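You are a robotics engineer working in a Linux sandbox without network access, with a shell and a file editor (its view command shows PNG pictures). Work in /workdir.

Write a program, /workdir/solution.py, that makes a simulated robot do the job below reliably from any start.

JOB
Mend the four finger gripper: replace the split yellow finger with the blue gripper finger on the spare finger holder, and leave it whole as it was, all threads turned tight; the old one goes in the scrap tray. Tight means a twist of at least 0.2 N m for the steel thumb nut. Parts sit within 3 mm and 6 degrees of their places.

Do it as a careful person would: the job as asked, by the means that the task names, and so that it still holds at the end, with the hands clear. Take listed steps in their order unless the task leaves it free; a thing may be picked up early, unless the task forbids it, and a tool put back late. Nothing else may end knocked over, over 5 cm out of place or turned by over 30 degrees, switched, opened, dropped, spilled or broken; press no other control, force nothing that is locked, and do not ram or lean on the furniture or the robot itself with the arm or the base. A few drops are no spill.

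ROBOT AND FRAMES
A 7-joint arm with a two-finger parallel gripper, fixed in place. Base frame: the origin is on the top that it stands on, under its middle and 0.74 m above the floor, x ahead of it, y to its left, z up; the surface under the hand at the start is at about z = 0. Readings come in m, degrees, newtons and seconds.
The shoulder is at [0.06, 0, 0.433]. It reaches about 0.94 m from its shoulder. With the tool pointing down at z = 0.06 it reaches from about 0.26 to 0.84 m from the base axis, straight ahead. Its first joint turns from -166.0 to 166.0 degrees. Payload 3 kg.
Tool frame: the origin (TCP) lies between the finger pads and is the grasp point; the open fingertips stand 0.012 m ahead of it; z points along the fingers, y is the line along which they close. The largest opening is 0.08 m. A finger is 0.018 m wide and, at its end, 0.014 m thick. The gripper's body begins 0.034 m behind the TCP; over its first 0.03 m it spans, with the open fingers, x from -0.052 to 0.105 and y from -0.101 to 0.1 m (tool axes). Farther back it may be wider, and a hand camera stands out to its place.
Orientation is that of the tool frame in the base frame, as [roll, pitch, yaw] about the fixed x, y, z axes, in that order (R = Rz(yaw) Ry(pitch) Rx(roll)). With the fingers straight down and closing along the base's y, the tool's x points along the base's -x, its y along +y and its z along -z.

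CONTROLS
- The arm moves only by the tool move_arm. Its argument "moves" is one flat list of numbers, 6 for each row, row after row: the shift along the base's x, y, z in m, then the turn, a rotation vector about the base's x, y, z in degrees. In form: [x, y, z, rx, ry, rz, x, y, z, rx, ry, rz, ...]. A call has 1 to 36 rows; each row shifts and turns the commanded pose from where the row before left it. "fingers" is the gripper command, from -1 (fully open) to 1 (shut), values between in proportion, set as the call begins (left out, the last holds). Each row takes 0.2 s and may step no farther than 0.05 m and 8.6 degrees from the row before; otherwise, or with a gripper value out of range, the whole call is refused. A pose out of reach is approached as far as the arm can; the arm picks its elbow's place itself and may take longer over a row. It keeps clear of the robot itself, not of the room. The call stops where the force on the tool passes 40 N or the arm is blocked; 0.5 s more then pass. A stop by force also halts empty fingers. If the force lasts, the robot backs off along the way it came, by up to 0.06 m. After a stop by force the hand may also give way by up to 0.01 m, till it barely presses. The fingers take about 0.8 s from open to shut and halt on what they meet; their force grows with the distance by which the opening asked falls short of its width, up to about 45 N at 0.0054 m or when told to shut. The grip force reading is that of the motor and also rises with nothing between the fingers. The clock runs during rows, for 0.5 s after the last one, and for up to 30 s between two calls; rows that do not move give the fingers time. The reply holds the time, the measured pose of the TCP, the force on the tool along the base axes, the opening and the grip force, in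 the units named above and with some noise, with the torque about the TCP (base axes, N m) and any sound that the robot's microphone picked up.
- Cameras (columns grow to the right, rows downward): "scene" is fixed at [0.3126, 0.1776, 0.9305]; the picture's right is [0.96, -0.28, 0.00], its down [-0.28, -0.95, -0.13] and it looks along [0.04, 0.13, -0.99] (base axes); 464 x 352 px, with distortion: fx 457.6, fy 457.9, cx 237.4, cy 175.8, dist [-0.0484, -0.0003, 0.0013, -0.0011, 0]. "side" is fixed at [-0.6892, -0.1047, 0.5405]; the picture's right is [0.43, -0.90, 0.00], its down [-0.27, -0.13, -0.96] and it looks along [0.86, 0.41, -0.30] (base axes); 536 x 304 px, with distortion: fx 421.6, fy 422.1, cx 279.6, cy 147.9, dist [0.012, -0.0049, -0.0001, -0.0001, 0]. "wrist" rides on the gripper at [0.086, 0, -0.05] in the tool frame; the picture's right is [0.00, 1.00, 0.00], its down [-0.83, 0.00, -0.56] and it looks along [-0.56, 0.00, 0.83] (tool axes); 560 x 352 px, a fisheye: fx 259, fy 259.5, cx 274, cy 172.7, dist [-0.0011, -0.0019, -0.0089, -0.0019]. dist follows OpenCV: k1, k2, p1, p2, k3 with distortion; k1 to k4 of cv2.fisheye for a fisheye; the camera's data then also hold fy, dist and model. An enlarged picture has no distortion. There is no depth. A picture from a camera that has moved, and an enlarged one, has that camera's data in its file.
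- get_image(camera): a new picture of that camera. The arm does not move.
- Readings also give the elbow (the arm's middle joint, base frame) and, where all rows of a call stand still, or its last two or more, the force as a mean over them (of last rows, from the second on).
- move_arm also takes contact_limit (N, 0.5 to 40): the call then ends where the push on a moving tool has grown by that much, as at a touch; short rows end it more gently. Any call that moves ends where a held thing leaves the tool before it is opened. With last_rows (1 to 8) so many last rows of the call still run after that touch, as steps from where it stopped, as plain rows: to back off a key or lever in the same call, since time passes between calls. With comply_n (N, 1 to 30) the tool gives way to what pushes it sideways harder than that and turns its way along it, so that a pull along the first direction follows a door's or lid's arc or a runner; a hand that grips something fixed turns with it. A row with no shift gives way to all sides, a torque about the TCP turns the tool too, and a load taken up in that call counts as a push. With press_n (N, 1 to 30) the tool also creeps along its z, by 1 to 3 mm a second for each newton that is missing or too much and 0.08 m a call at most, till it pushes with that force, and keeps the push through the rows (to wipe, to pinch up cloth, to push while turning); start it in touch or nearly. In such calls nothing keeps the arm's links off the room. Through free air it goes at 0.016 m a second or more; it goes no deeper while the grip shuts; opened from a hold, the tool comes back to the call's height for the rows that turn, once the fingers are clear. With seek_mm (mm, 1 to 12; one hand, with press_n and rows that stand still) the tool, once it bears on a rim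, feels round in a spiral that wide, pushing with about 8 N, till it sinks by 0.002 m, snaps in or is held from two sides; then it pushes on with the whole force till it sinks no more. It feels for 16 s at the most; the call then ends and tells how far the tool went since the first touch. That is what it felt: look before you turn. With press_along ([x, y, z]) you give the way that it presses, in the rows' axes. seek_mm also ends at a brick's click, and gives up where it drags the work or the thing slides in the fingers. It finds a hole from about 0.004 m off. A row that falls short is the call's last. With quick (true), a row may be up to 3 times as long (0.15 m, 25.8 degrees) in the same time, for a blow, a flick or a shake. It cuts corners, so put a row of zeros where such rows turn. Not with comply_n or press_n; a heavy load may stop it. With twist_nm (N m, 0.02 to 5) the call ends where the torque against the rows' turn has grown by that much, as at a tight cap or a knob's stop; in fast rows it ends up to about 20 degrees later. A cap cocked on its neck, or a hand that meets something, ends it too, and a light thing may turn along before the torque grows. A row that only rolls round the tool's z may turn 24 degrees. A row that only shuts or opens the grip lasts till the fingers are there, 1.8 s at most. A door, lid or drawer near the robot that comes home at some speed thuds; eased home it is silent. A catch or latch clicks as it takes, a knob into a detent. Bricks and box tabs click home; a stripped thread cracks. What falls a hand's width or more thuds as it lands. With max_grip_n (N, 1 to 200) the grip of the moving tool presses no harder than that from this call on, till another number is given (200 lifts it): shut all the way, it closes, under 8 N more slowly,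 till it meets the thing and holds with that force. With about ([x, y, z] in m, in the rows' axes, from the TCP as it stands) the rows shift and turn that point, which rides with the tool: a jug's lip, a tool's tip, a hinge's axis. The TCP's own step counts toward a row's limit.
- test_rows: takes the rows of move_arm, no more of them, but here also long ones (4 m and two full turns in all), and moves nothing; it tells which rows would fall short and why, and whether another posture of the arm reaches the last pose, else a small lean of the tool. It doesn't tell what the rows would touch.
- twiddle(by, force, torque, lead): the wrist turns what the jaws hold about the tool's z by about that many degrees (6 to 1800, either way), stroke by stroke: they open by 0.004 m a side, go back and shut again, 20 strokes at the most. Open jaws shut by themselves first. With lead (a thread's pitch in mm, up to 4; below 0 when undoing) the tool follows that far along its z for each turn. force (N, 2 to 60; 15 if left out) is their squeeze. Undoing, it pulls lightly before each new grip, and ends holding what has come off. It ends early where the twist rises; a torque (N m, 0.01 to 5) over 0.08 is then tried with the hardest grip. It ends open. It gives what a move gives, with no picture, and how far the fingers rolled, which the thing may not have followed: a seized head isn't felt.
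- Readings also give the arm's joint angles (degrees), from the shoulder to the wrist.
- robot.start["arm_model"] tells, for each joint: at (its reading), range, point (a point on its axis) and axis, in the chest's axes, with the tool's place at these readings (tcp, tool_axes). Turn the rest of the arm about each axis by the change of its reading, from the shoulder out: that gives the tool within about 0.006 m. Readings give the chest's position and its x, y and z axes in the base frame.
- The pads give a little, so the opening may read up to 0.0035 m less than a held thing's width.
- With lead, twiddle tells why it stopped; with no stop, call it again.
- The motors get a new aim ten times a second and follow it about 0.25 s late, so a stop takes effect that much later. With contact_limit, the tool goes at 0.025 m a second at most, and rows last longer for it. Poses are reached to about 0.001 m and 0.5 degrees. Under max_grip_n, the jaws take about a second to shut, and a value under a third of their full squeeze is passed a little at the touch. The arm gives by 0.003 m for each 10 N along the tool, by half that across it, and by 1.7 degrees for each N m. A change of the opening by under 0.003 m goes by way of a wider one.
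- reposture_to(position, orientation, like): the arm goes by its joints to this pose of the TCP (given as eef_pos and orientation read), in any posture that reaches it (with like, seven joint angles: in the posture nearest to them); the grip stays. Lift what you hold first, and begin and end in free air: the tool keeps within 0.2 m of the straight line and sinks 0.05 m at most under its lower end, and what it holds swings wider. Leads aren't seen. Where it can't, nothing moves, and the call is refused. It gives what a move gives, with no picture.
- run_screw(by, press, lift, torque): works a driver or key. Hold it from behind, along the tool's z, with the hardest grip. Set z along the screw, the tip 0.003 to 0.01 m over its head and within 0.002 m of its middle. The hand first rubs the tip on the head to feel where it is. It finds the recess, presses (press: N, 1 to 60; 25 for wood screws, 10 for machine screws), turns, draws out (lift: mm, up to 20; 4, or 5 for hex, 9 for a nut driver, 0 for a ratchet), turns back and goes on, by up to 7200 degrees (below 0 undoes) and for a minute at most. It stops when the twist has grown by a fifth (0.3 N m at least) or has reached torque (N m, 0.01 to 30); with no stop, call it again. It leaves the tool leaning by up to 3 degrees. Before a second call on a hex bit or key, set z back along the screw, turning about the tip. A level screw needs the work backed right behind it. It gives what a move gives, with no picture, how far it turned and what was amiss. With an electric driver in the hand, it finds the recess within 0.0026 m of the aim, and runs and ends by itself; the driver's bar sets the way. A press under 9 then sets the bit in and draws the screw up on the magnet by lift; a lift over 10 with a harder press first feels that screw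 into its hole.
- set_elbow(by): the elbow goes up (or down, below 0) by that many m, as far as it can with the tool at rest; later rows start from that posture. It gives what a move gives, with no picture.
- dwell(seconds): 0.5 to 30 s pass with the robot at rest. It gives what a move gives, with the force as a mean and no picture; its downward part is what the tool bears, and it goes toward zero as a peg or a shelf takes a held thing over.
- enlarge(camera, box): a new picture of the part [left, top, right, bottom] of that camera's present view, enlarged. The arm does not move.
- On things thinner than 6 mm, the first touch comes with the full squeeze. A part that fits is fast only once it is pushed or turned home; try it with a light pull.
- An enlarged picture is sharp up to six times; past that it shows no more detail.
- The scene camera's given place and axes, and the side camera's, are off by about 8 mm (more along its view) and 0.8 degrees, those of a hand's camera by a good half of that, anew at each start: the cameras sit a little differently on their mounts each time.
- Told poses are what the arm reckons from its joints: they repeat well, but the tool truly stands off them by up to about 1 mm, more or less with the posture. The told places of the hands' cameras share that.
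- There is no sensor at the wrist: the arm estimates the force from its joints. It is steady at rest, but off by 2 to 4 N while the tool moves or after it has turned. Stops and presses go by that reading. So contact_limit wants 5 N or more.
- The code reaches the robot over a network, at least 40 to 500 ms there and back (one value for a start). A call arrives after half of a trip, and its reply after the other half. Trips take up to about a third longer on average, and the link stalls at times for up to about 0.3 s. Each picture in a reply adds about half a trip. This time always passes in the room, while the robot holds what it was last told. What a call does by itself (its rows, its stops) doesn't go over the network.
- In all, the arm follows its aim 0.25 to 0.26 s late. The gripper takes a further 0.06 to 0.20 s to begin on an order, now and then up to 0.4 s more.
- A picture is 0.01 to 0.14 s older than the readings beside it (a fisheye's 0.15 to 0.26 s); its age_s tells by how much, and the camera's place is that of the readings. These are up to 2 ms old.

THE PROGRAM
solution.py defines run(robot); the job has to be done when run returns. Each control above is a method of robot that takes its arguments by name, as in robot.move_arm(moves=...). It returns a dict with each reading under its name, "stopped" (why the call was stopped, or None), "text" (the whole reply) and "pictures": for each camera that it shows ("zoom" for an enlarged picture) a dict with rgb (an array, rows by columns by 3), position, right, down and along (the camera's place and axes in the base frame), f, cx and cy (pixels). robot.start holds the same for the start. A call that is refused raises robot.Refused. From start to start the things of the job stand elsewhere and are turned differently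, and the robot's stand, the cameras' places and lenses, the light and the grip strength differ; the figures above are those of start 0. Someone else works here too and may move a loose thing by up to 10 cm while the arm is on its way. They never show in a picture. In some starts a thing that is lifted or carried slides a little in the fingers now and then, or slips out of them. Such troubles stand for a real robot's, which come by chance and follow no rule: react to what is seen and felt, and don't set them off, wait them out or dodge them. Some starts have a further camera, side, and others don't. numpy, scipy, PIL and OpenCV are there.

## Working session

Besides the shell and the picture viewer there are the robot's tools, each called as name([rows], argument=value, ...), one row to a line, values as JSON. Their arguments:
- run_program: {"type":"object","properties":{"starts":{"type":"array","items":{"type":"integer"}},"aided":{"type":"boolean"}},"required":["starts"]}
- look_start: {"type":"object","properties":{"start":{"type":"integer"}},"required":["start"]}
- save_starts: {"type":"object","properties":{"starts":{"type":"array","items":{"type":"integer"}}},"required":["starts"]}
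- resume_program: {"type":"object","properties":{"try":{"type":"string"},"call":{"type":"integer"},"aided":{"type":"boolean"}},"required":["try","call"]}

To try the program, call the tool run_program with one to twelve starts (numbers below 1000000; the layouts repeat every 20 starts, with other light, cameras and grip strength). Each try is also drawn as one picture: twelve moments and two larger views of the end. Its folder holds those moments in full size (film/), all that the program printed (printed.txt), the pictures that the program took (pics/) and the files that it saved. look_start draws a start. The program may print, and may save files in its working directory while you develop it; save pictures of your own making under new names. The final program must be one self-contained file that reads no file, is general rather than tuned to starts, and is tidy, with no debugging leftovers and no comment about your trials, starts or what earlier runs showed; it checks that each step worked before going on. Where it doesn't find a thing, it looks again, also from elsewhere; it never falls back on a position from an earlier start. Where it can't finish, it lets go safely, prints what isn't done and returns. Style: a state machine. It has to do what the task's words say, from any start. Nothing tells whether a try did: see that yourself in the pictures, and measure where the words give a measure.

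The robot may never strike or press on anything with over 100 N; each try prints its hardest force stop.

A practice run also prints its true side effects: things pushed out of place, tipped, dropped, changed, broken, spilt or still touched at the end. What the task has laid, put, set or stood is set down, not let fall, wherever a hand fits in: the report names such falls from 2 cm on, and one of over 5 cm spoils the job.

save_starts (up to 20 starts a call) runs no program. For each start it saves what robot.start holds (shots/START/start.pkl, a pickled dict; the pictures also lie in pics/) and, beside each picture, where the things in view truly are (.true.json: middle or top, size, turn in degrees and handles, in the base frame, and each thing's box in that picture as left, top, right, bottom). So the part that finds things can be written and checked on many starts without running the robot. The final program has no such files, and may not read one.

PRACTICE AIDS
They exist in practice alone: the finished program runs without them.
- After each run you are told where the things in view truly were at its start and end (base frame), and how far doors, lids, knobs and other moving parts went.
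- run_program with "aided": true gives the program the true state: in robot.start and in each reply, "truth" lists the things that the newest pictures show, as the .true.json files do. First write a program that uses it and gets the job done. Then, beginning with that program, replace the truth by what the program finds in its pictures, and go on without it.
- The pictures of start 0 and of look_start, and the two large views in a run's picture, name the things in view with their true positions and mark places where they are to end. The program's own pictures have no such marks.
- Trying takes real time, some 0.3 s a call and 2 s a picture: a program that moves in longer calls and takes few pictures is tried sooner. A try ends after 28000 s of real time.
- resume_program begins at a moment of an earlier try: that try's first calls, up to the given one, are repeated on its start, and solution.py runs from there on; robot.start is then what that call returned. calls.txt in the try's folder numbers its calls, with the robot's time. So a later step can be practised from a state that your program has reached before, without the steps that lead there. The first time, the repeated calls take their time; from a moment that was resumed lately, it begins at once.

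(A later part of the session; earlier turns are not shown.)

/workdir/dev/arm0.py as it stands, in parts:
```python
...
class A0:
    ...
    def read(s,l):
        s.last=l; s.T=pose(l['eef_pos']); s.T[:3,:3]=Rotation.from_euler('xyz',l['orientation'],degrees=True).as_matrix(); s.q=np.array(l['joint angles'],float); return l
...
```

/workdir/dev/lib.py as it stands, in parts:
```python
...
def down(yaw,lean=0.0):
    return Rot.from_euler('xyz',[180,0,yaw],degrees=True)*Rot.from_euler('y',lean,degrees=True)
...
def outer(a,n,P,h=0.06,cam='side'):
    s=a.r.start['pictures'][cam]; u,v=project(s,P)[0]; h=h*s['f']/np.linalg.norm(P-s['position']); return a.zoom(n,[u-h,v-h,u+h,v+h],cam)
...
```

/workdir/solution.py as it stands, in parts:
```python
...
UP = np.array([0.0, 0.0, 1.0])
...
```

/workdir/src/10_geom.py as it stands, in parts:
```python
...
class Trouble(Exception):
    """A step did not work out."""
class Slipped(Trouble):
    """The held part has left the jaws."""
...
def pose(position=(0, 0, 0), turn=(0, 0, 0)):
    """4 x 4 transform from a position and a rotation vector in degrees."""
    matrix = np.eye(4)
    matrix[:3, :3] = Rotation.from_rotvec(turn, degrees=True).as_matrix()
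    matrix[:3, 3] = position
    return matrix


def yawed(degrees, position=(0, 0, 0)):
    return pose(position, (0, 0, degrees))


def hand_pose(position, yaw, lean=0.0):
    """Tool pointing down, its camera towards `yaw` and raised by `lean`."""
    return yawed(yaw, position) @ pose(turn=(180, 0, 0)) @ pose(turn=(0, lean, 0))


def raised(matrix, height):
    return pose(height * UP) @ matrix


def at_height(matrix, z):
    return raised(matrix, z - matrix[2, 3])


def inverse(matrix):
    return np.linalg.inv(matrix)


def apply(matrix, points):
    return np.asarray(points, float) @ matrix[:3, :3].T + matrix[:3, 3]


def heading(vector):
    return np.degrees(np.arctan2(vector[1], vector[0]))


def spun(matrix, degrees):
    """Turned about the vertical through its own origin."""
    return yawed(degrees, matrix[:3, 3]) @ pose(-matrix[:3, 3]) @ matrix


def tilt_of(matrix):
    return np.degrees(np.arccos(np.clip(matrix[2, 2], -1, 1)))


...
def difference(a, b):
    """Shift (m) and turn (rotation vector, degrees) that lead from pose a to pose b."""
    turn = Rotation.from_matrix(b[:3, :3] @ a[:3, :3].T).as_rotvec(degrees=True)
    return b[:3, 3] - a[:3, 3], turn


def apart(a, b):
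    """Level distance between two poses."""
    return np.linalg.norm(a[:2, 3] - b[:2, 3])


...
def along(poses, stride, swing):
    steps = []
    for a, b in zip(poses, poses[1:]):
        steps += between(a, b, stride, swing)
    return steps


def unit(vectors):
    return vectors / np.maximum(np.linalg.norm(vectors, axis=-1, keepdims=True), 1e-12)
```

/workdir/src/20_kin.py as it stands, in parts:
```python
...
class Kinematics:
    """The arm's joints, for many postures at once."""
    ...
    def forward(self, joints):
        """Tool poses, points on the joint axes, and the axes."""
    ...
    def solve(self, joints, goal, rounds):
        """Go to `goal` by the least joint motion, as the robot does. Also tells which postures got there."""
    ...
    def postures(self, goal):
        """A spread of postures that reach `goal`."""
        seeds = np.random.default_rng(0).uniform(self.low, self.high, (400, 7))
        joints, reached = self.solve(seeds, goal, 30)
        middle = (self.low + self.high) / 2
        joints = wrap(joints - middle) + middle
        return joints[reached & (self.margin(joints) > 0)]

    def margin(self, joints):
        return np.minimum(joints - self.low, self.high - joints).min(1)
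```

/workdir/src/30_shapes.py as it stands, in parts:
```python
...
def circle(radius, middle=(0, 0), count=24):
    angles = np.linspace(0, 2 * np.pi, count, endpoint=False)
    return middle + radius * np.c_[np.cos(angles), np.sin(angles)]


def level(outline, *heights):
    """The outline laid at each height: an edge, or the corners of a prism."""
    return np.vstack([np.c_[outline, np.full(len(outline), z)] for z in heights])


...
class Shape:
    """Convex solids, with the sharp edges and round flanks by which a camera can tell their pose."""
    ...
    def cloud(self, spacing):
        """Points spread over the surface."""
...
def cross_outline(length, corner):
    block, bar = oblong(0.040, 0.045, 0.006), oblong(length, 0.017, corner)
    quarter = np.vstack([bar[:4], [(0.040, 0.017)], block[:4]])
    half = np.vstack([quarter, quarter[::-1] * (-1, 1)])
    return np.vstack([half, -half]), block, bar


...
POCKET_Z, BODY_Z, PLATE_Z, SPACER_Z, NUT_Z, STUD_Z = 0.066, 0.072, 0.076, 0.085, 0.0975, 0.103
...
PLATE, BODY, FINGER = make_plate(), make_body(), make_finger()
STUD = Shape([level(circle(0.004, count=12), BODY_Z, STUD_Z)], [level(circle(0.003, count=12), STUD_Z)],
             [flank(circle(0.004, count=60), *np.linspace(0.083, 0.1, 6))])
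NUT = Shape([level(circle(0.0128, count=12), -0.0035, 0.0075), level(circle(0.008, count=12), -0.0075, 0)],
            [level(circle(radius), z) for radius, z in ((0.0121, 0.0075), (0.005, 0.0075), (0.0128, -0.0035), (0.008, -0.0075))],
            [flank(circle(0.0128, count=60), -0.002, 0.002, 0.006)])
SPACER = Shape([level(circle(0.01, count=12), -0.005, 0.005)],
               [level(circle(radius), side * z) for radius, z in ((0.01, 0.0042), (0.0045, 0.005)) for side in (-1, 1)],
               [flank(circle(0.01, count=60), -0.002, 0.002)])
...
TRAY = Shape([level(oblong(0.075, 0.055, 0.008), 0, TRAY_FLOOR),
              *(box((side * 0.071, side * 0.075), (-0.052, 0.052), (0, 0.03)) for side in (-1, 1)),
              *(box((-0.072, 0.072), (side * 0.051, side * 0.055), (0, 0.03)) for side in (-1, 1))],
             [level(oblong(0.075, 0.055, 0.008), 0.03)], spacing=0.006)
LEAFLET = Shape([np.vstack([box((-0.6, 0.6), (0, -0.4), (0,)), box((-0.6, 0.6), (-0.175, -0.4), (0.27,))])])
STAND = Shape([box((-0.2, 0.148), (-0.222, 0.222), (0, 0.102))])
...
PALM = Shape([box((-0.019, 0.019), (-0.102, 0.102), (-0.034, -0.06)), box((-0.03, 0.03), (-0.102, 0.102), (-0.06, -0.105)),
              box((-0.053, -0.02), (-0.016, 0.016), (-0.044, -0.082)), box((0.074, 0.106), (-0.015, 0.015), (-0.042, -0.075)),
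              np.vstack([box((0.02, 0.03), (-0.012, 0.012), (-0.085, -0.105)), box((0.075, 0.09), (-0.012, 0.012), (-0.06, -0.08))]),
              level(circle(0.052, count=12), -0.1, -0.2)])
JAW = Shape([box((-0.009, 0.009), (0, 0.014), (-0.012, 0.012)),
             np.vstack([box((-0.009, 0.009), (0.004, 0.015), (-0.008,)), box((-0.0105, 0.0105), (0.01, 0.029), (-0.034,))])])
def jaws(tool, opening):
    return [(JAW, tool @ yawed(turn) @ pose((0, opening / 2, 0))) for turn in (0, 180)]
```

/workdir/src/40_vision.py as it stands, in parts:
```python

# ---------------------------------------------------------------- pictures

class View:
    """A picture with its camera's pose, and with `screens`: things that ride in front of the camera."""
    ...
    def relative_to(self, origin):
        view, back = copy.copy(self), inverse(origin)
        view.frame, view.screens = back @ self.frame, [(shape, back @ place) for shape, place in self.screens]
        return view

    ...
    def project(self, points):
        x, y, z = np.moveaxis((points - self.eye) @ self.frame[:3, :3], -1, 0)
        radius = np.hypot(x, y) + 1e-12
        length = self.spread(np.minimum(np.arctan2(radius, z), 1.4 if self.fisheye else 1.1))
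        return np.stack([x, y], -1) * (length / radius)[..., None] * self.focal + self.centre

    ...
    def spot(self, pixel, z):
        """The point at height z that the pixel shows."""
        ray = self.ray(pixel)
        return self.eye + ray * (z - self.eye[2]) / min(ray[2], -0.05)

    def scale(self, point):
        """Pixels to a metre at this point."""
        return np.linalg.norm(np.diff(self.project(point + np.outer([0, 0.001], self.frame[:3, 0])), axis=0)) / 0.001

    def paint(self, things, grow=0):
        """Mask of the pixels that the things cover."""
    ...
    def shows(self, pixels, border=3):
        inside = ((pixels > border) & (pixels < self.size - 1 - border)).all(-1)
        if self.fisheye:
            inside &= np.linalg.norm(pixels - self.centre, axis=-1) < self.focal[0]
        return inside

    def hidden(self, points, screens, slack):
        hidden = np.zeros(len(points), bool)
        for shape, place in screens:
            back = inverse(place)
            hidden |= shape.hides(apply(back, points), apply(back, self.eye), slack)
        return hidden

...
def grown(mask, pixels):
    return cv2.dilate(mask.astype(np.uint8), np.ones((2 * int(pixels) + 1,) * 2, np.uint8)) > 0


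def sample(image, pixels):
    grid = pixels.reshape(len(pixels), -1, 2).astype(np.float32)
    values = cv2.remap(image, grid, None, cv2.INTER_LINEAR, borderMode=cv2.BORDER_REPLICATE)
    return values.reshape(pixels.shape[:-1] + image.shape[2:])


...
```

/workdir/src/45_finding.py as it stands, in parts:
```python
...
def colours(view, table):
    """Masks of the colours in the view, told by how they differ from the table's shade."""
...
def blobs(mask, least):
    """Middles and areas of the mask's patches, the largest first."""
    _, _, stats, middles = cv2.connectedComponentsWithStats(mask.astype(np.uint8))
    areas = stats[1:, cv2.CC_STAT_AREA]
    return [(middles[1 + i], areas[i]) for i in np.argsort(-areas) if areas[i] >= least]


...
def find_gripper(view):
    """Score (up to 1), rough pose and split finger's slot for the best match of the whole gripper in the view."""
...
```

```bash
cd /workdir; cat >> src/45_finding.py <<'E'


class Match:
    """Tells how well a shape's outline fits the patch of its colour in a view; `skip` masks what can't be judged."""

    def __init__(self, view, shape, colour, skip):
        self.view, self.shape, self.colour, self.judged = view, shape, colour, ~skip

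    def __call__(self, place):
        inside = self.view.paint([(self.shape, place)])
        rim = grown(inside, max(2, 0.004 * self.view.scale(place[:3, 3]))) & ~inside & self.judged
        seen = inside & self.judged
        if seen.sum() < max(6, 0.15 * inside.sum()):
            return 0.0
        return self.colour[seen].mean() - self.colour[rim].sum() / (rim.sum() + 1)


def climb(score, place, stride, swing):
    """Shifts and spins the place for as long as its score grows."""
    best = score(place)
    for size in (1.0, 1.0, 0.5, 0.5, 0.25):
        for step in [*np.eye(3), *-np.eye(3)] if swing else [*np.eye(3)[:2], *-np.eye(3)[:2]]:
            trial = pose((*(size * stride * step[:2]), 0)) @ spun(place, size * swing * step[2])
            if (value := score(trial)) > best:
                best, place = value, trial
    return best, place


def crossing_of(rays):
    """The point nearest to all rays, each an origin and a direction."""
    across = [np.eye(3) - np.outer(direction, direction) for _, direction in rays]
    return np.linalg.lstsq(sum(across), sum(a @ origin for a, (origin, _) in zip(across, rays)), rcond=None)[0]


class TableMap:
    """Where bare table has been seen around the gripper, in the gripper's frame."""

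    CELL, HALF = 0.005, 120

    def __init__(self, base):
        self.base = base
        steps = np.arange(-self.HALF, self.HALF + 1) * self.CELL
        self.points = apply(base, np.dstack([*np.meshgrid(steps, steps), np.zeros((len(steps),) * 2)]))
        self.votes = np.zeros(self.points.shape[:2])

    def add(self, view, table):
        pixels = view.project(self.points)
        self.votes += sample(table.astype(np.float32), pixels) * view.shows(pixels)

    def bare(self):
        bare = ndimage.binary_opening(ndimage.binary_closing(self.votes > 0.8), iterations=2)
        patches = ndimage.label(bare)[0]
        near = patches[self.HALF - 30:self.HALF + 30, self.HALF - 30:self.HALF + 30]
        return patches == np.bincount(near[near > 0], minlength=2).argmax()

    def room(self, points):
        """Distance from each point to the nearest place not known as bare table."""
        distance = ndimage.distance_transform_edt(np.pad(self.bare()[1:-1, 1:-1], 1)) * self.CELL
        cells = np.clip(np.rint(apply(inverse(self.base), points)[..., :2] / self.CELL).astype(int) + self.HALF, 0, 2 * self.HALF)
        return distance[cells[..., 1], cells[..., 0]]

    def leaflet(self):
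        """Pose of the leaflet's foot: the straight border of the table on that long side of the gripper where it is nearer."""
        bare, columns, borders = self.bare(), np.arange(self.HALF - 36, self.HALF + 37), []
        for side in (-1, 1):
            strip = bare[self.HALF::side, columns]
            depth = (len(strip) - np.argmax(strip[::-1], 0)) * self.CELL * strip.any(0)
            x = (columns - self.HALF) * self.CELL
            lines = np.array(list(product(np.arange(-0.3, 0.3, 0.01), np.arange(0.07, 0.6, 0.003))))
            slope, middle = lines[np.argmax(np.exp(-((lines[:, :1] * x + lines[:, 1:] - depth) / 0.006) ** 2).sum(1))]
            borders.append((middle, yawed(np.degrees(np.arctan(side * slope)) + 90 * (side + 1), (0, side * middle, 0))))
        return self.base @ min(borders, key=lambda border: border[0])[1]
E
cat > src/50_parts.py <<'E'


# ---------------------------------------------------------------- the parts

@dataclass(frozen=True, eq=False)
class Kind:
    shape: Shape
    colour: str
    rests: tuple            # ways in which it can lie, each with the turn about the vertical after which it looks the same
    holds: tuple = ()       # where to grip it: point, closing direction (None if round), width, cost
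    entries: tuple = ()     # heights over its seat at which it has to find its way in
    lean: float = 17.0      # of the hand that carries it
    squeeze: float = 30.0


ON_SIDE, OVERTURNED = pose(turn=(0, 90, 0)), pose(turn=(0, 180, 0))
FINGER_RESTS = ((SAME, 360), *((pose(turn=(0, 94, 0)) @ yawed(roll), 360) for roll in (0, 90, 180, 270)))
FINGER_HOLDS = (((-0.001, 0, 0.079), (1, 0, 0), 0.015, 0.0), ((-0.002, 0, 0.079), (0, 1, 0), 0.018, 1.0))
BLUE_FINGER = Kind(FINGER, "blue", FINGER_RESTS, FINGER_HOLDS, (0.006,), lean=10.0)
YELLOW_FINGER = Kind(FINGER, "yellow", FINGER_RESTS, FINGER_HOLDS, (0.006,), lean=10.0)
RETAINER = Kind(PLATE, "dark", ((SAME, 180),), tuple(((x, 0, 0), (0, 1, 0), 0.034, 0.0) for x in (-0.089, 0.089)),
                (0.092, 0.031), lean=20.0, squeeze=200.0)
RED_SPACER = Kind(SPACER, "red", ((SAME, 0), (ON_SIDE, 180)), (((0, 0, 0), None, 0.02, 0.0),), (0.023,))
THUMB_NUT = Kind(NUT, "light", ((SAME, 0), (ON_SIDE, 360), (OVERTURNED, 0)), (((0, 0, 0.002), None, 0.0256, 0.0),), (0.013,))
SCRAP_TRAY = Kind(TRAY, "red", ((SAME, 180),))


@dataclass(eq=False)
class Part:
    name: str
    kind: Kind
    layer: int = 0              # parts of a higher layer hold those of a lower one down
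    seat: np.ndarray = None     # its place on the gripper
    place: np.ndarray = None    # where it was last known to be
    lost: bool = False
    threaded: bool = False
    tight: bool = False
    tries: int = 0

    @property
    def shape(self):
        return self.kind.shape

    @property
    def round(self):
        return self.kind.rests[0][1] == 0

    @property
    def mounted(self):
        """On the gripper, at its seat or on the way to it."""
        return apart(self.place, self.seat) < 0.015 and self.place[2, 3] > self.seat[2, 3] - 0.005 and tilt_of(self.place) < 35

    @property
    def seated(self):
        shift, turn = difference(self.seat, self.place)
        return np.abs(shift).max() < 0.0025 and tilt_of(self.place) < 5 and (self.round or abs(turn[2]) < 5)
E
cat > src/55_arm.py <<'E'


# ---------------------------------------------------------------- the robot

class Arm:
    """The robot's controls with its latest readings. `aim` is the pose that it was last told."""

    def __init__(self, robot):
        self.robot = robot
        self.note(robot.start)
        self.aim = self.tool
        self.wrist_picture = robot.start["pictures"]["wrist"]
        self.mount = inverse(self.tool) @ View(self.wrist_picture).frame
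        self.steady = True

    def note(self, reply):
        self.tool = pose(reply["eef_pos"])
        self.tool[:3, :3] = Rotation.from_euler("xyz", reply["orientation"], degrees=True).as_matrix()
        self.joints, self.opening = np.array(reply["joint angles"], float), reply["opening"]
        self.force, self.torque = np.array(reply["wrist_force"]), np.array(reply["ft_torque"])
        self.steady = False

    def move(self, *poses, stride=0.025, swing=8.0, wait=0, **options):
        """Goes through the poses after `wait` rows at rest. True if a limit among the options ended the move."""
        rows = [np.zeros(6)] * wait
        for step in along([self.aim, *poses], stride, swing):
            shift, turn = difference(self.aim, step)
            shift, turn = shift.round(4), turn.round(1)
            self.aim = pose(self.aim[:3, 3] + shift, turn) @ pose(-self.aim[:3, 3]) @ self.aim
            rows.append(np.r_[shift, turn])
        for first in range(0, len(rows), 36):
            reply = self.robot.move_arm(moves=np.ravel(rows[first:first + 36]).tolist(), **options)
            self.note(reply)
            if stop := reply["stopped"]:
                self.aim = self.tool
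                if "left the tool" in stop:
                    raise Slipped("the part slipped out of the jaws")
                if "asked" not in stop:
                    raise Trouble(stop)
                return True
        return False

    def follow(self, way):
        """Goes along a way through free air."""
        self.aim = self.tool
        self.move(*way, way[-1])
        shift, turn = difference(self.tool, way[-1])
        if np.linalg.norm(shift) > 0.006 or np.linalg.norm(turn) > 3:
            self.aim = self.tool
            raise Trouble("the arm fell short of its aim")

    def settle(self, goal):
        """Comes down on the goal exactly. The arm ignores very small steps, so corrections ride on a bob."""
        for _ in range(4):
            self.aim = self.tool
            self.move(raised(goal, 0.004), raised(goal, 0.004), goal, goal, stride=0.005, swing=3)
            shift, turn = difference(self.tool, goal)
            if np.abs(shift[:2]).max() < 0.00025 and np.abs(turn).max() < 0.25:
                break

    def feel(self, z, stride, limit=6.0):
        """Goes straight up or down to height z. False if something stays in the way."""
        for _ in range(5):
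            before = self.tool[2, 3]
            if not self.move(at_height(self.aim, z), stride=stride, contact_limit=limit):
                return abs(self.tool[2, 3] - z) < 0.0012
            if abs(self.tool[2, 3] - before) < 0.001:
                break
            stride = min(stride, 0.001)
        return False

    def spread(self, opening):
        self.move(wait=1, fingers=float(np.clip(1 - opening / 0.04, -1, 1)))

    def shut(self, squeeze):
        self.move(wait=1, fingers=1.0, max_grip_n=squeeze)
        self.move(wait=3)

    def reposture(self, goal, joints):
        orientation = Rotation.from_matrix(goal[:3, :3]).as_euler("xyz", degrees=True)
        try:
            reply = self.robot.reposture_to(position=goal[:3, 3].tolist(), orientation=orientation.tolist(), like=joints.tolist())
        except self.robot.Refused:
            return False
        self.note(reply)
        self.aim = self.tool
        if reply["stopped"]:
            raise (Slipped if "left the tool" in reply["stopped"] else Trouble)(reply["stopped"])
        return True

    def look(self, point=None, radius=0.0):
        """The wrist camera's view; if a point is given, enlarged around it."""
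        if not self.steady:
            self.note(self.robot.dwell(seconds=0.5))
            self.steady = True
        frame, screens = self.tool @ self.mount, jaws(self.tool, self.opening)
        if point is not None:
            wide = View(self.wrist_picture, frame)
            half = max(40, int(radius * wide.scale(point)))
            if half < 150:
                middle = np.clip(wide.project(point).astype(int), half, wide.size - half)
                reply = self.robot.enlarge(camera="wrist", box=np.r_[middle - half, middle + half].tolist())
                return View(reply["pictures"]["zoom"], frame, screens)
        return View(self.robot.get_image(camera="wrist")["pictures"]["wrist"], frame, screens)

    def facing(self, point, yaw, lean, distance):
        """The tool's pose at which the wrist camera faces the point from this distance."""
        tool = hand_pose((0, 0, 0), yaw, lean)
        return pose(point - apply(tool @ self.mount, (0, 0, distance))) @ tool
E
cat > src/60_pilot.py <<'E'


# ---------------------------------------------------------------- finding ways

SHOULDER = np.array([0.06, 0.0])
POST = np.array([-0.17, 0.175])
HIGH = 0.36       # the hand is above everything on the bench
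LOW = 0.115       # the hand and its load are above any loose part
EASE = 6.0        # degrees that a joint keeps from its limits


def arc(start, goal, spin):
    """Poses from start to goal that go round the robot, turning by a further `spin` degrees."""
    ends = [complex(*(end[:2, 3] - SHOULDER)) for end in (start, goal)]
    shift, turn = difference(start, goal)
    count = int(max(np.linalg.norm(shift) / 0.018, np.linalg.norm(turn + spin * UP) / 6)) + 1
    steps = []
    for share in np.arange(count + 1) / count:
        point = ends[0] * (ends[1] / ends[0]) ** share
        step = yawed(spin * share) @ pose(turn=turn * share) @ start
        step[:3, 3] = (*(SHOULDER + (point.real, point.imag)), start[2, 3] + shift[2] * share)
        steps.append(step)
    return steps


class Pilot:
    """Knows what stands on the bench, and takes the hand from place to place clear of it."""

    def __init__(self, arm, start):
        self.arm, self.model = arm, Kinematics(start)
        self.fixtures, self.parts = [(STAND, SAME)], []
        self.leaflet = None
        self.held, self.grasp = None, None      # the part in the jaws and its pose in the tool frame

    def things(self, *but):
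        known = [part for part in self.parts if not part.lost and part is not self.held and part not in but]
        return self.fixtures + [(part.shape, part.place) for part in known]

    def gap(self, points, *but):
        """Distance from the points to the nearest thing, up to 3 cm."""
        things = self.things(*but) + ([] if self.leaflet is None else [(LEAFLET, self.leaflet)])
        return min(shape.gap(apply(inverse(place), points)) for shape, place in things)

    def hand(self, tool, opening):
        """Points on the palm and on the jaws."""
        return apply(tool, PALM.cloud(0.007)), np.vstack([apply(place, JAW.cloud(0.004)) for _, place in jaws(tool, opening)])

    def tightness(self, tool, opening, *but):
        """From 0 to 1, how tight the room is for the hand to come straight down to this pose; None if there is none."""
        palm, tips = self.hand(tool, opening)
        least = palm[:, 2].min()
        if tips[:, 2].min() < 0.0005:
            return None
        for rise in (0, 0.015, 0.03, 0.05, 0.07, 0.09, 0.12):
            least = min(least, self.gap(palm + rise * UP, *but))
            if least < 0.003 or self.gap(tips + (rise + 0.002) * UP, *but) < 0.002:
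                return None
        return max(0.0, 1 - least / 0.02) ** 2

    def is_free(self, tool, load, *but):
        """Whether the hand may pass here with its load, a part and its pose in the tool frame."""
        points = self.hand(tool, self.arm.opening + 0.02)
        if load:
            points += (apply(tool @ load[1], load[0].shape.cloud(0.005)),)
            but += (load[0],)
        points = np.vstack(points)
        return points[:, 2].min() > (HIGH - 0.06 if self.leaflet is None else LOW) and self.gap(points, *but) > 0.011

    @property
    def load(self):
        return self.held and (self.held, self.grasp)

    def route(self, start, goal, load, spin=0):
        """The lowest free way up, across and down."""
        for z in np.arange(max(start[2, 3], goal[2, 3]), HIGH + 0.1, 0.012):
            steps = arc(at_height(start, z), at_height(goal, z), spin)
            if all(self.is_free(step, load) for step in steps[len(steps) // 2:] + steps[:len(steps) // 2]):
                return [steps[0], *steps, steps[-1], goal]
        raise Trouble("there is no free way")

    def link_room(self, joints):
        """How far elbow and wrist keep from the robot's post and from the wall behind the leaflet, on the scale of EASE."""
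        points = self.model.forward(joints)[1][:, 2:]
        room = np.linalg.norm(points[..., :2] - POST, axis=2).min(1) - 0.08
        if self.leaflet is not None:
            room = np.minimum(room, apply(inverse(self.leaflet), points)[..., 1].min(1) + 0.09)
        return 250 * room

    def ease(self, joints, poses):
        """For each posture, how well it keeps from limits, sudden swings and the wall while the tool follows the poses."""
        ease = np.full(len(joints), 99.0)
        for step in along(poses, 0.02, 6.5):
            moved, reached = self.model.solve(joints, step, 2)
            ease = np.minimum.reduce([ease, self.model.margin(moved), np.where(reached, 99, -99),
                                      25 - np.abs(moved - joints).max(1), self.link_room(moved)])
            joints = moved
            if ease.max() < 0:
                break
        return ease

    def direct_way(self, goal, onward=()):
        """A way to the goal, from which the arm can go on through `onward`, without a change of posture."""
        turn = difference(self.arm.tool, goal)[1][2]
        needed = min(EASE, self.ease(self.arm.joints[None], [self.arm.tool] * 2)[0] - 1)
        for spin in (0, -360 * np.sign(turn))[:1 + (abs(turn) > 60)]:
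            way = self.route(self.arm.tool, goal, self.load, spin)
            if self.ease(self.arm.joints[None], [self.arm.tool, *way, *onward])[0] > needed:
                return way
        return None

    def staged(self, tool):
        """The pose with this orientation high over the open side of the bench, where the arm can change its posture."""
        staged = tool.copy()
        staged[:3, 3] = (*tool[:2, 3], HIGH) if self.leaflet is None else apply(self.leaflet, (0, 0.25, HIGH))
        return staged

    def postures_for(self, goal, onward=()):
        """Postures at the staging place from which the goal and `onward` are reached, the best first."""
        stage = self.staged(goal)
        joints = self.model.postures(stage)
        if not len(joints):
            return joints
        ease = self.ease(joints, [stage, *self.route(stage, goal, self.load), *onward])
        for share in np.linspace(0.1, 0.9, 9):
            ease = np.minimum(ease, self.link_room(self.arm.joints + share * (joints - self.arm.joints)) + EASE)
        order = np.argsort(0.01 * np.abs(joints - self.arm.joints).max(1) - np.minimum(ease, 18))
        return joints[order][ease[order] > EASE]

    def go(self, choices):
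        """Goes to the first of the choices (cost, goal, onward poses, ...) that the arm can manage, and returns that choice.

        A change of posture counts as a further cost.
        """
        tries = [(choice[0] + extra, extra, choice) for choice in choices for extra in (0.0, 1.2)]
        for _, reposture, choice in sorted(tries, key=lambda entry: entry[0]):
            goal, onward = choice[1:3]
            if not reposture:
                if way := self.direct_way(goal, onward):
                    self.arm.follow(way)
                    return choice
            elif len(postures := self.postures_for(goal, onward)):
                self.arm.follow(self.direct_way(self.staged(self.arm.tool)) or [at_height(self.arm.tool, HIGH)])
                if any(self.arm.reposture(self.staged(goal), joints) for joints in postures[:6]):
                    self.arm.follow(self.route(self.arm.tool, goal, self.load))
                    return choice
        raise Trouble("the arm has no way to get there")

    def go_to_see(self, point, distance, leans, earlier=(), thing=None):
        """Takes the camera to where it has a clear view of the point, from another side than in the earlier views."""
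        choices = []
        target = point + 0.012 * np.vstack([np.eye(3), -np.eye(3)[:2]])
        present = heading(self.arm.tool[:3, 0])
        for turn, lean in product((0, 35, -35, 70, -70, 105, -105, 140, -140, 180), leans):
            for further in np.arange(0, 0.3, 0.025):
                tool = self.arm.facing(point, present + turn, lean, distance + further)
                if self.is_free(tool, self.load):
                    view = View(self.arm.wrist_picture, tool @ self.arm.mount)
                    screens = self.things(thing) + ([(self.held.shape, tool @ self.grasp)] if self.held else [])
                    likeness = max([unit(point - view.eye) @ unit(point - other.eye) for other in earlier], default=0)
                    cost = 2 * view.hidden(target, screens, 0).mean() + 8 * max(0, likeness - 0.8) + abs(turn) / 200 + 5 * further
                    choices.append((cost, tool, ()))
                    break
        self.go(choices)
E
cat > src/65_eyes.py <<'E'


# ---------------------------------------------------------------- seeing the parts

class Eyes:
    """Keeps the places of the parts up to date, with the wrist camera."""

    def __init__(self, arm, pilot):
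        self.arm, self.pilot = arm, pilot
        self.base = self.table_shade = self.map = None

    def overview(self, point, turn=0.0):
        """A wide view from high above the point, or from the nearest place that the arm reaches."""
        outward = point[:2] - SHOULDER
        point = np.r_[SHOULDER + unit(outward) * np.clip(np.linalg.norm(outward), 0.33, 0.62), 0]
        self.pilot.go([(abs(extra) / 90, self.arm.facing(point, heading(-outward) + turn + extra, 25, 0.45), ())
                       for extra in (0, 40, -40, 90, -90, 180)])
        return self.arm.look()

    def find_base(self):
        """Rough pose of the gripper and its split finger's slot, as the wrist camera sees them from above."""
        robot = self.arm.robot
        views = [View(picture) for picture in robot.start["pictures"].values()]
        for azimuth in (0, 60, -60, 120, -120, None):
            score, base, _ = max(map(find_gripper, views), key=lambda found: found[0])
            if score > 0.55:
                view = self.overview(base[:3, 3])
                score, base, split = find_gripper(view)
                if score > 0.7:
                    return base, split, view
            if azimuth is not None:
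                views = [self.overview(apply(yawed(azimuth), (0.5, 0, 0))), View(robot.get_image(camera="scene")["pictures"]["scene"])]
        raise Trouble("the gripper to be mended is nowhere to be seen")

    def map_bench(self, base, first):
        """Finds the table's shade, its bare places and the leaflet."""
        views = [first] + [self.overview(apply(base, (x, y, 0)), turn) for x, y, turn in
                           ((0.16, 0.08, -25), (0.1, -0.05, 20), (-0.12, -0.04, 0), (-0.1, 0.1, -25))]
        ring = apply(base, level(np.vstack([circle(radius, count=90) for radius in (0.12, 0.14, 0.16)]), 0))
        shades = np.vstack([sample(view.shades, view.project(ring)) for view in views])
        company = (np.linalg.norm(shades[:, None, :2] - shades[None, :, :2], axis=2) < 0.04)
        self.table_shade = np.median(shades[company[company.sum(1).argmax()]], 0)
        self.map = TableMap(base)
        for view in views:
            self.map.add(view, colours(view, self.table_shade)["table"])
        self.pilot.leaflet = self.map.leaflet()
        return views

    def calibrate(self, base, group):
        """Exact pose of the gripper, and with it the true mount of the wrist camera, from views of the group all round."""
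        views, centre = [], apply(base, (0, 0, 0.08))
        for lean in (35, 0, 20, 5):
            self.pilot.go_to_see(centre, 0.22, (lean,), views)
            views.append(self.arm.look())
        for doubt, camera_doubt in (((0.008, 0.008, 0.002, 0, 0, 4), (0.005, 0.8)), ((0.002, 0.002, 0.001, 0, 0, 1), (0.002, 0.4))):
            base, support = fit(group, base, views, doubt, camera_doubt=camera_doubt)
        if support < 0.55:
            raise Trouble("the gripper does not look as it should")
        self.arm.mount = inverse(self.arm.tool) @ views[-1].frame
        self.base = base

    def unsure(self, view, part):
        """Mask of the pixels where something else may hide the part or be taken for it."""
        others = [(other.shape, other.place) for other in self.pilot.parts if other is not part and other is not self.pilot.held
                  and not other.lost and (other.kind.colour == part.kind.colour or other.shape is FINGER)]
        others += view.screens + ([(self.pilot.held.shape, self.arm.tool @ self.pilot.grasp)] if self.pilot.held else [])
        skip = view.paint(others, 1 + 0.002 * view.scale(self.base[:3, 3]))
        if part.kind.colour in ("light", "blue"):
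            skip |= view.paint([(BODY, self.base)], 2) & ~view.paint([(BODY_TOP, self.base)])
        return skip

    def matcher(self, view, part):
        return Match(view, part.shape, colours(view, self.table_shade)[part.kind.colour], self.unsure(view, part))

    def watch(self, view):
        """Marks those loose parts as lost in whose place the view shows bare table. True if all are still there."""
        table = colours(view, self.table_shade)["table"]
        self.map.add(view, table)
        for part in self.pilot.parts:
            if not part.lost and part is not self.pilot.held and part.shape.bottom(part.place) < 0.02:
                if view.shows(view.project(part.shape.middle(part.place)), 10):
                    inside = ~grown(~view.paint([(part.shape, part.place)]), 2)
                    part.lost = inside.sum() > 20 and table[inside].mean() > 0.35
        return not any(part.lost for part in self.pilot.parts)

    def sightings(self, view, part):
        """Points at which the view shows a patch that could be the part, the likeliest first."""
        mask = colours(view, self.table_shade)[part.kind.colour] & ~self.unsure(view, part)
        mask = ndimage.binary_opening(mask) & view.shows(np.dstack(np.indices(mask.shape)[::-1]))
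        on_gripper, found = view.paint([(BODY_TOP, self.base)]), []
        for pixel, area in blobs(mask, 12)[:40]:
            height = part.shape.middle(SAME)[2] - part.shape.bottom(SAME)
            point = view.spot(pixel, height + BODY_Z * on_gripper[int(pixel[1]), int(pixel[0])])
            if np.linalg.norm(point[:2] - SHOULDER) > 0.82 or apply(inverse(self.pilot.leaflet), point)[1] < -0.01:
                continue
            if STAND.gap(np.array([point, view.spot(pixel, 0.1)])) > 0:
                usual = [view.paint([(part.shape, pose(point - part.shape.middle(rest)) @ rest)]).sum() for rest, _ in part.kind.rests]
                misfit = np.abs(np.log(area / (np.array(usual) + 1))).min()
                if misfit < 1.3:
                    found.append((misfit + (0 if part.place is None else 4 * np.linalg.norm(point[:2] - part.place[:2, 3])), point))
        return [point for _, point in sorted(found, key=lambda entry: entry[0])]

    def examine(self, part, point):
        """Looks at the point from two sides. True if the part lies there, in whatever way; its place is then known."""
        size, views = np.linalg.norm(np.subtract(*part.shape.extent)) / 2, []
        for _ in range(2):
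            self.pilot.go_to_see(point, 0.17 + size, (0, 20), views, part)
            views.append(self.arm.look(point, 1.2 * size + 0.025))
        score, place = self.recognise(part, point, views)
        if score > 1.0:
            part.place, part.lost = place, False
        return not part.lost

    def guesses(self, part, point, matches):
        """Poses that the part may have near the point: lying in any way on its patch, or on the way to its seat."""
        rays, guesses = [], []
        for match in matches:
            patches = blobs(ndimage.binary_opening(match.colour & match.judged, iterations=2), 30)[:4]
            if patches:
                near = match.view.project(point)
                pixel = max(patches, key=lambda patch: np.sqrt(patch[1]) - np.linalg.norm(patch[0] - near))[0]
                rays.append((match.view.eye, match.view.ray(pixel)))
        if len(rays) == len(matches):
            middle = crossing_of(rays)
            for rest, period in part.kind.rests:
                for yaw in np.arange(0, max(period, 1), 15):
                    place = pose(middle - part.shape.middle(yawed(yaw) @ rest)) @ yawed(yaw) @ rest
                    bottom = part.shape.bottom(place)
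                    guesses.append(raised(place, self.support_under(part, place) - bottom))
        if part.seat is not None and np.linalg.norm(point[:2] - part.seat[:2, 3]) < 0.04:
            for rise, pitch in product(np.arange(0, part.kind.entries[0], 0.005), (0,) if part.round else (0, -6, 6, -12, 12)):
                guesses.append(raised(part.seat, rise) @ pose(turn=(0, pitch, 0)))
        return guesses

    def support_under(self, part, place):
        """Height of what lies beneath the part's middle."""
        column = level(part.shape.middle(place)[None, :2], *np.arange(0.0795, 0, -0.001))
        flat = [(shape, at) for shape, at in self.pilot.things(part) if shape in (BODY, PLATE, TRAY)]
        return next((round(point[2] + 0.0005, 3) for point in column
                     if any(shape.gap(apply(inverse(at), point[None])) < 0 for shape, at in flat)), 0.0)

    def recognise(self, part, point, views):
        """Score (up to 2) and pose of the best match of the part's colour and edges in the views."""
        matches = [self.matcher(view, part) for view in views]

        def colour_score(place):
            return np.mean([match(place) for match in matches])

        scored = sorted(((colour_score(place), place) for place in self.guesses(part, point, matches)), key=lambda entry: -entry[0])
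        best = (0.0, None)
        for score, place in scored[:14]:
            if score < max(0.15, scored[0][0] - 0.25):
                break
            place = climb(colour_score, place, 0.003, 0)[1]
            loose = 6 if part.shape.bottom(place) > 0.02 else 1.5
            place, support = fit([(part.shape, SAME)], place, views, (0.003, 0.003, 0.0005 * loose, loose, loose, 9), self.pilot.things(part))
            best = max(best, (support + colour_score(place), place), key=lambda entry: entry[0])
        return best

    def confirm(self, part):
        """A close look at a part near its known place. True if it is there; the place is then corrected."""
        size = np.linalg.norm(np.subtract(*part.shape.extent)) / 2
        view = self.arm.look(part.shape.middle(part.place), size + 0.015)
        loose = 1.0 * (part.shape.bottom(part.place) > 0.02)
        place, support = fit([(part.shape, SAME)], part.place, [view], (0.003, 0.003, 0.001 * loose, loose, loose, 4), self.pilot.things(part))
        match = self.matcher(view, part)(place)
        part.lost = support < 0.35 or support + match < 0.9
        if not part.lost:
            part.place = place
        return not part.lost

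    def locate_in_hand(self, view):
        """Corrects the pose of the held part in the jaws."""
        part, tool = self.pilot.held, self.arm.tool
        screens = [(shape, inverse(tool) @ place) for shape, place in self.pilot.things()]
        pivot = pose(-self.pilot.grasp[:3, 3])
        for doubt in ((0.002, 0.0007, 0.002, 1.5, 4, 2), (0.005, 0.001, 0.006, 3, 14, 4)):
            shift, support = fit([(part.shape, self.pilot.grasp)], SAME, [view.relative_to(tool)], doubt, screens)
            if support > 0.5:
                self.pilot.grasp = shift @ self.pilot.grasp
                return
        raise Trouble(f"the {part.name} does not sit in the jaws as it should")

    def locate_seat(self, view):
        """The held part's seat, as this view shows the gripper."""
        part = self.pilot.held
        group = [(shape, place) for shape, place in self.pilot.things() if shape in (BODY, STUD, PLATE) and place[2, 3] + shape.extent[1][2] > 0.05]
        screens = [thing for thing in self.pilot.things() if not any(thing[1] is place for _, place in group)]
        group = [(shape, inverse(part.seat) @ place) for shape, place in group]
        seat, support = fit(group, part.seat, [view], (0.002, 0.002, 0.0007, 0, 0, 0.7), screens + [(part.shape, self.arm.tool @ self.pilot.grasp)])
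        if support < 0.4:
            raise Trouble(f"the seat of the {part.name} does not look as it should")
        return seat
E
python3 - <<'E'
s=open('/workdir/src/30_shapes.py').read()
s=s.replace('''STUD = Shape(''','''BODY_TOP = Shape([level(outline, BODY_Z - 0.001, 0.08) for outline in cross_outline(0.102, 0.006)[1:]])
STUD = Shape(''')
open('/workdir/src/30_shapes.py','w').write(s)
s=open('/workdir/src/65_eyes.py').read()
s=s.replace("        pivot = pose(-self.pilot.grasp[:3, 3])\n","")
open('/workdir/src/65_eyes.py','w').write(s)
E
```

```text
(no output)
```

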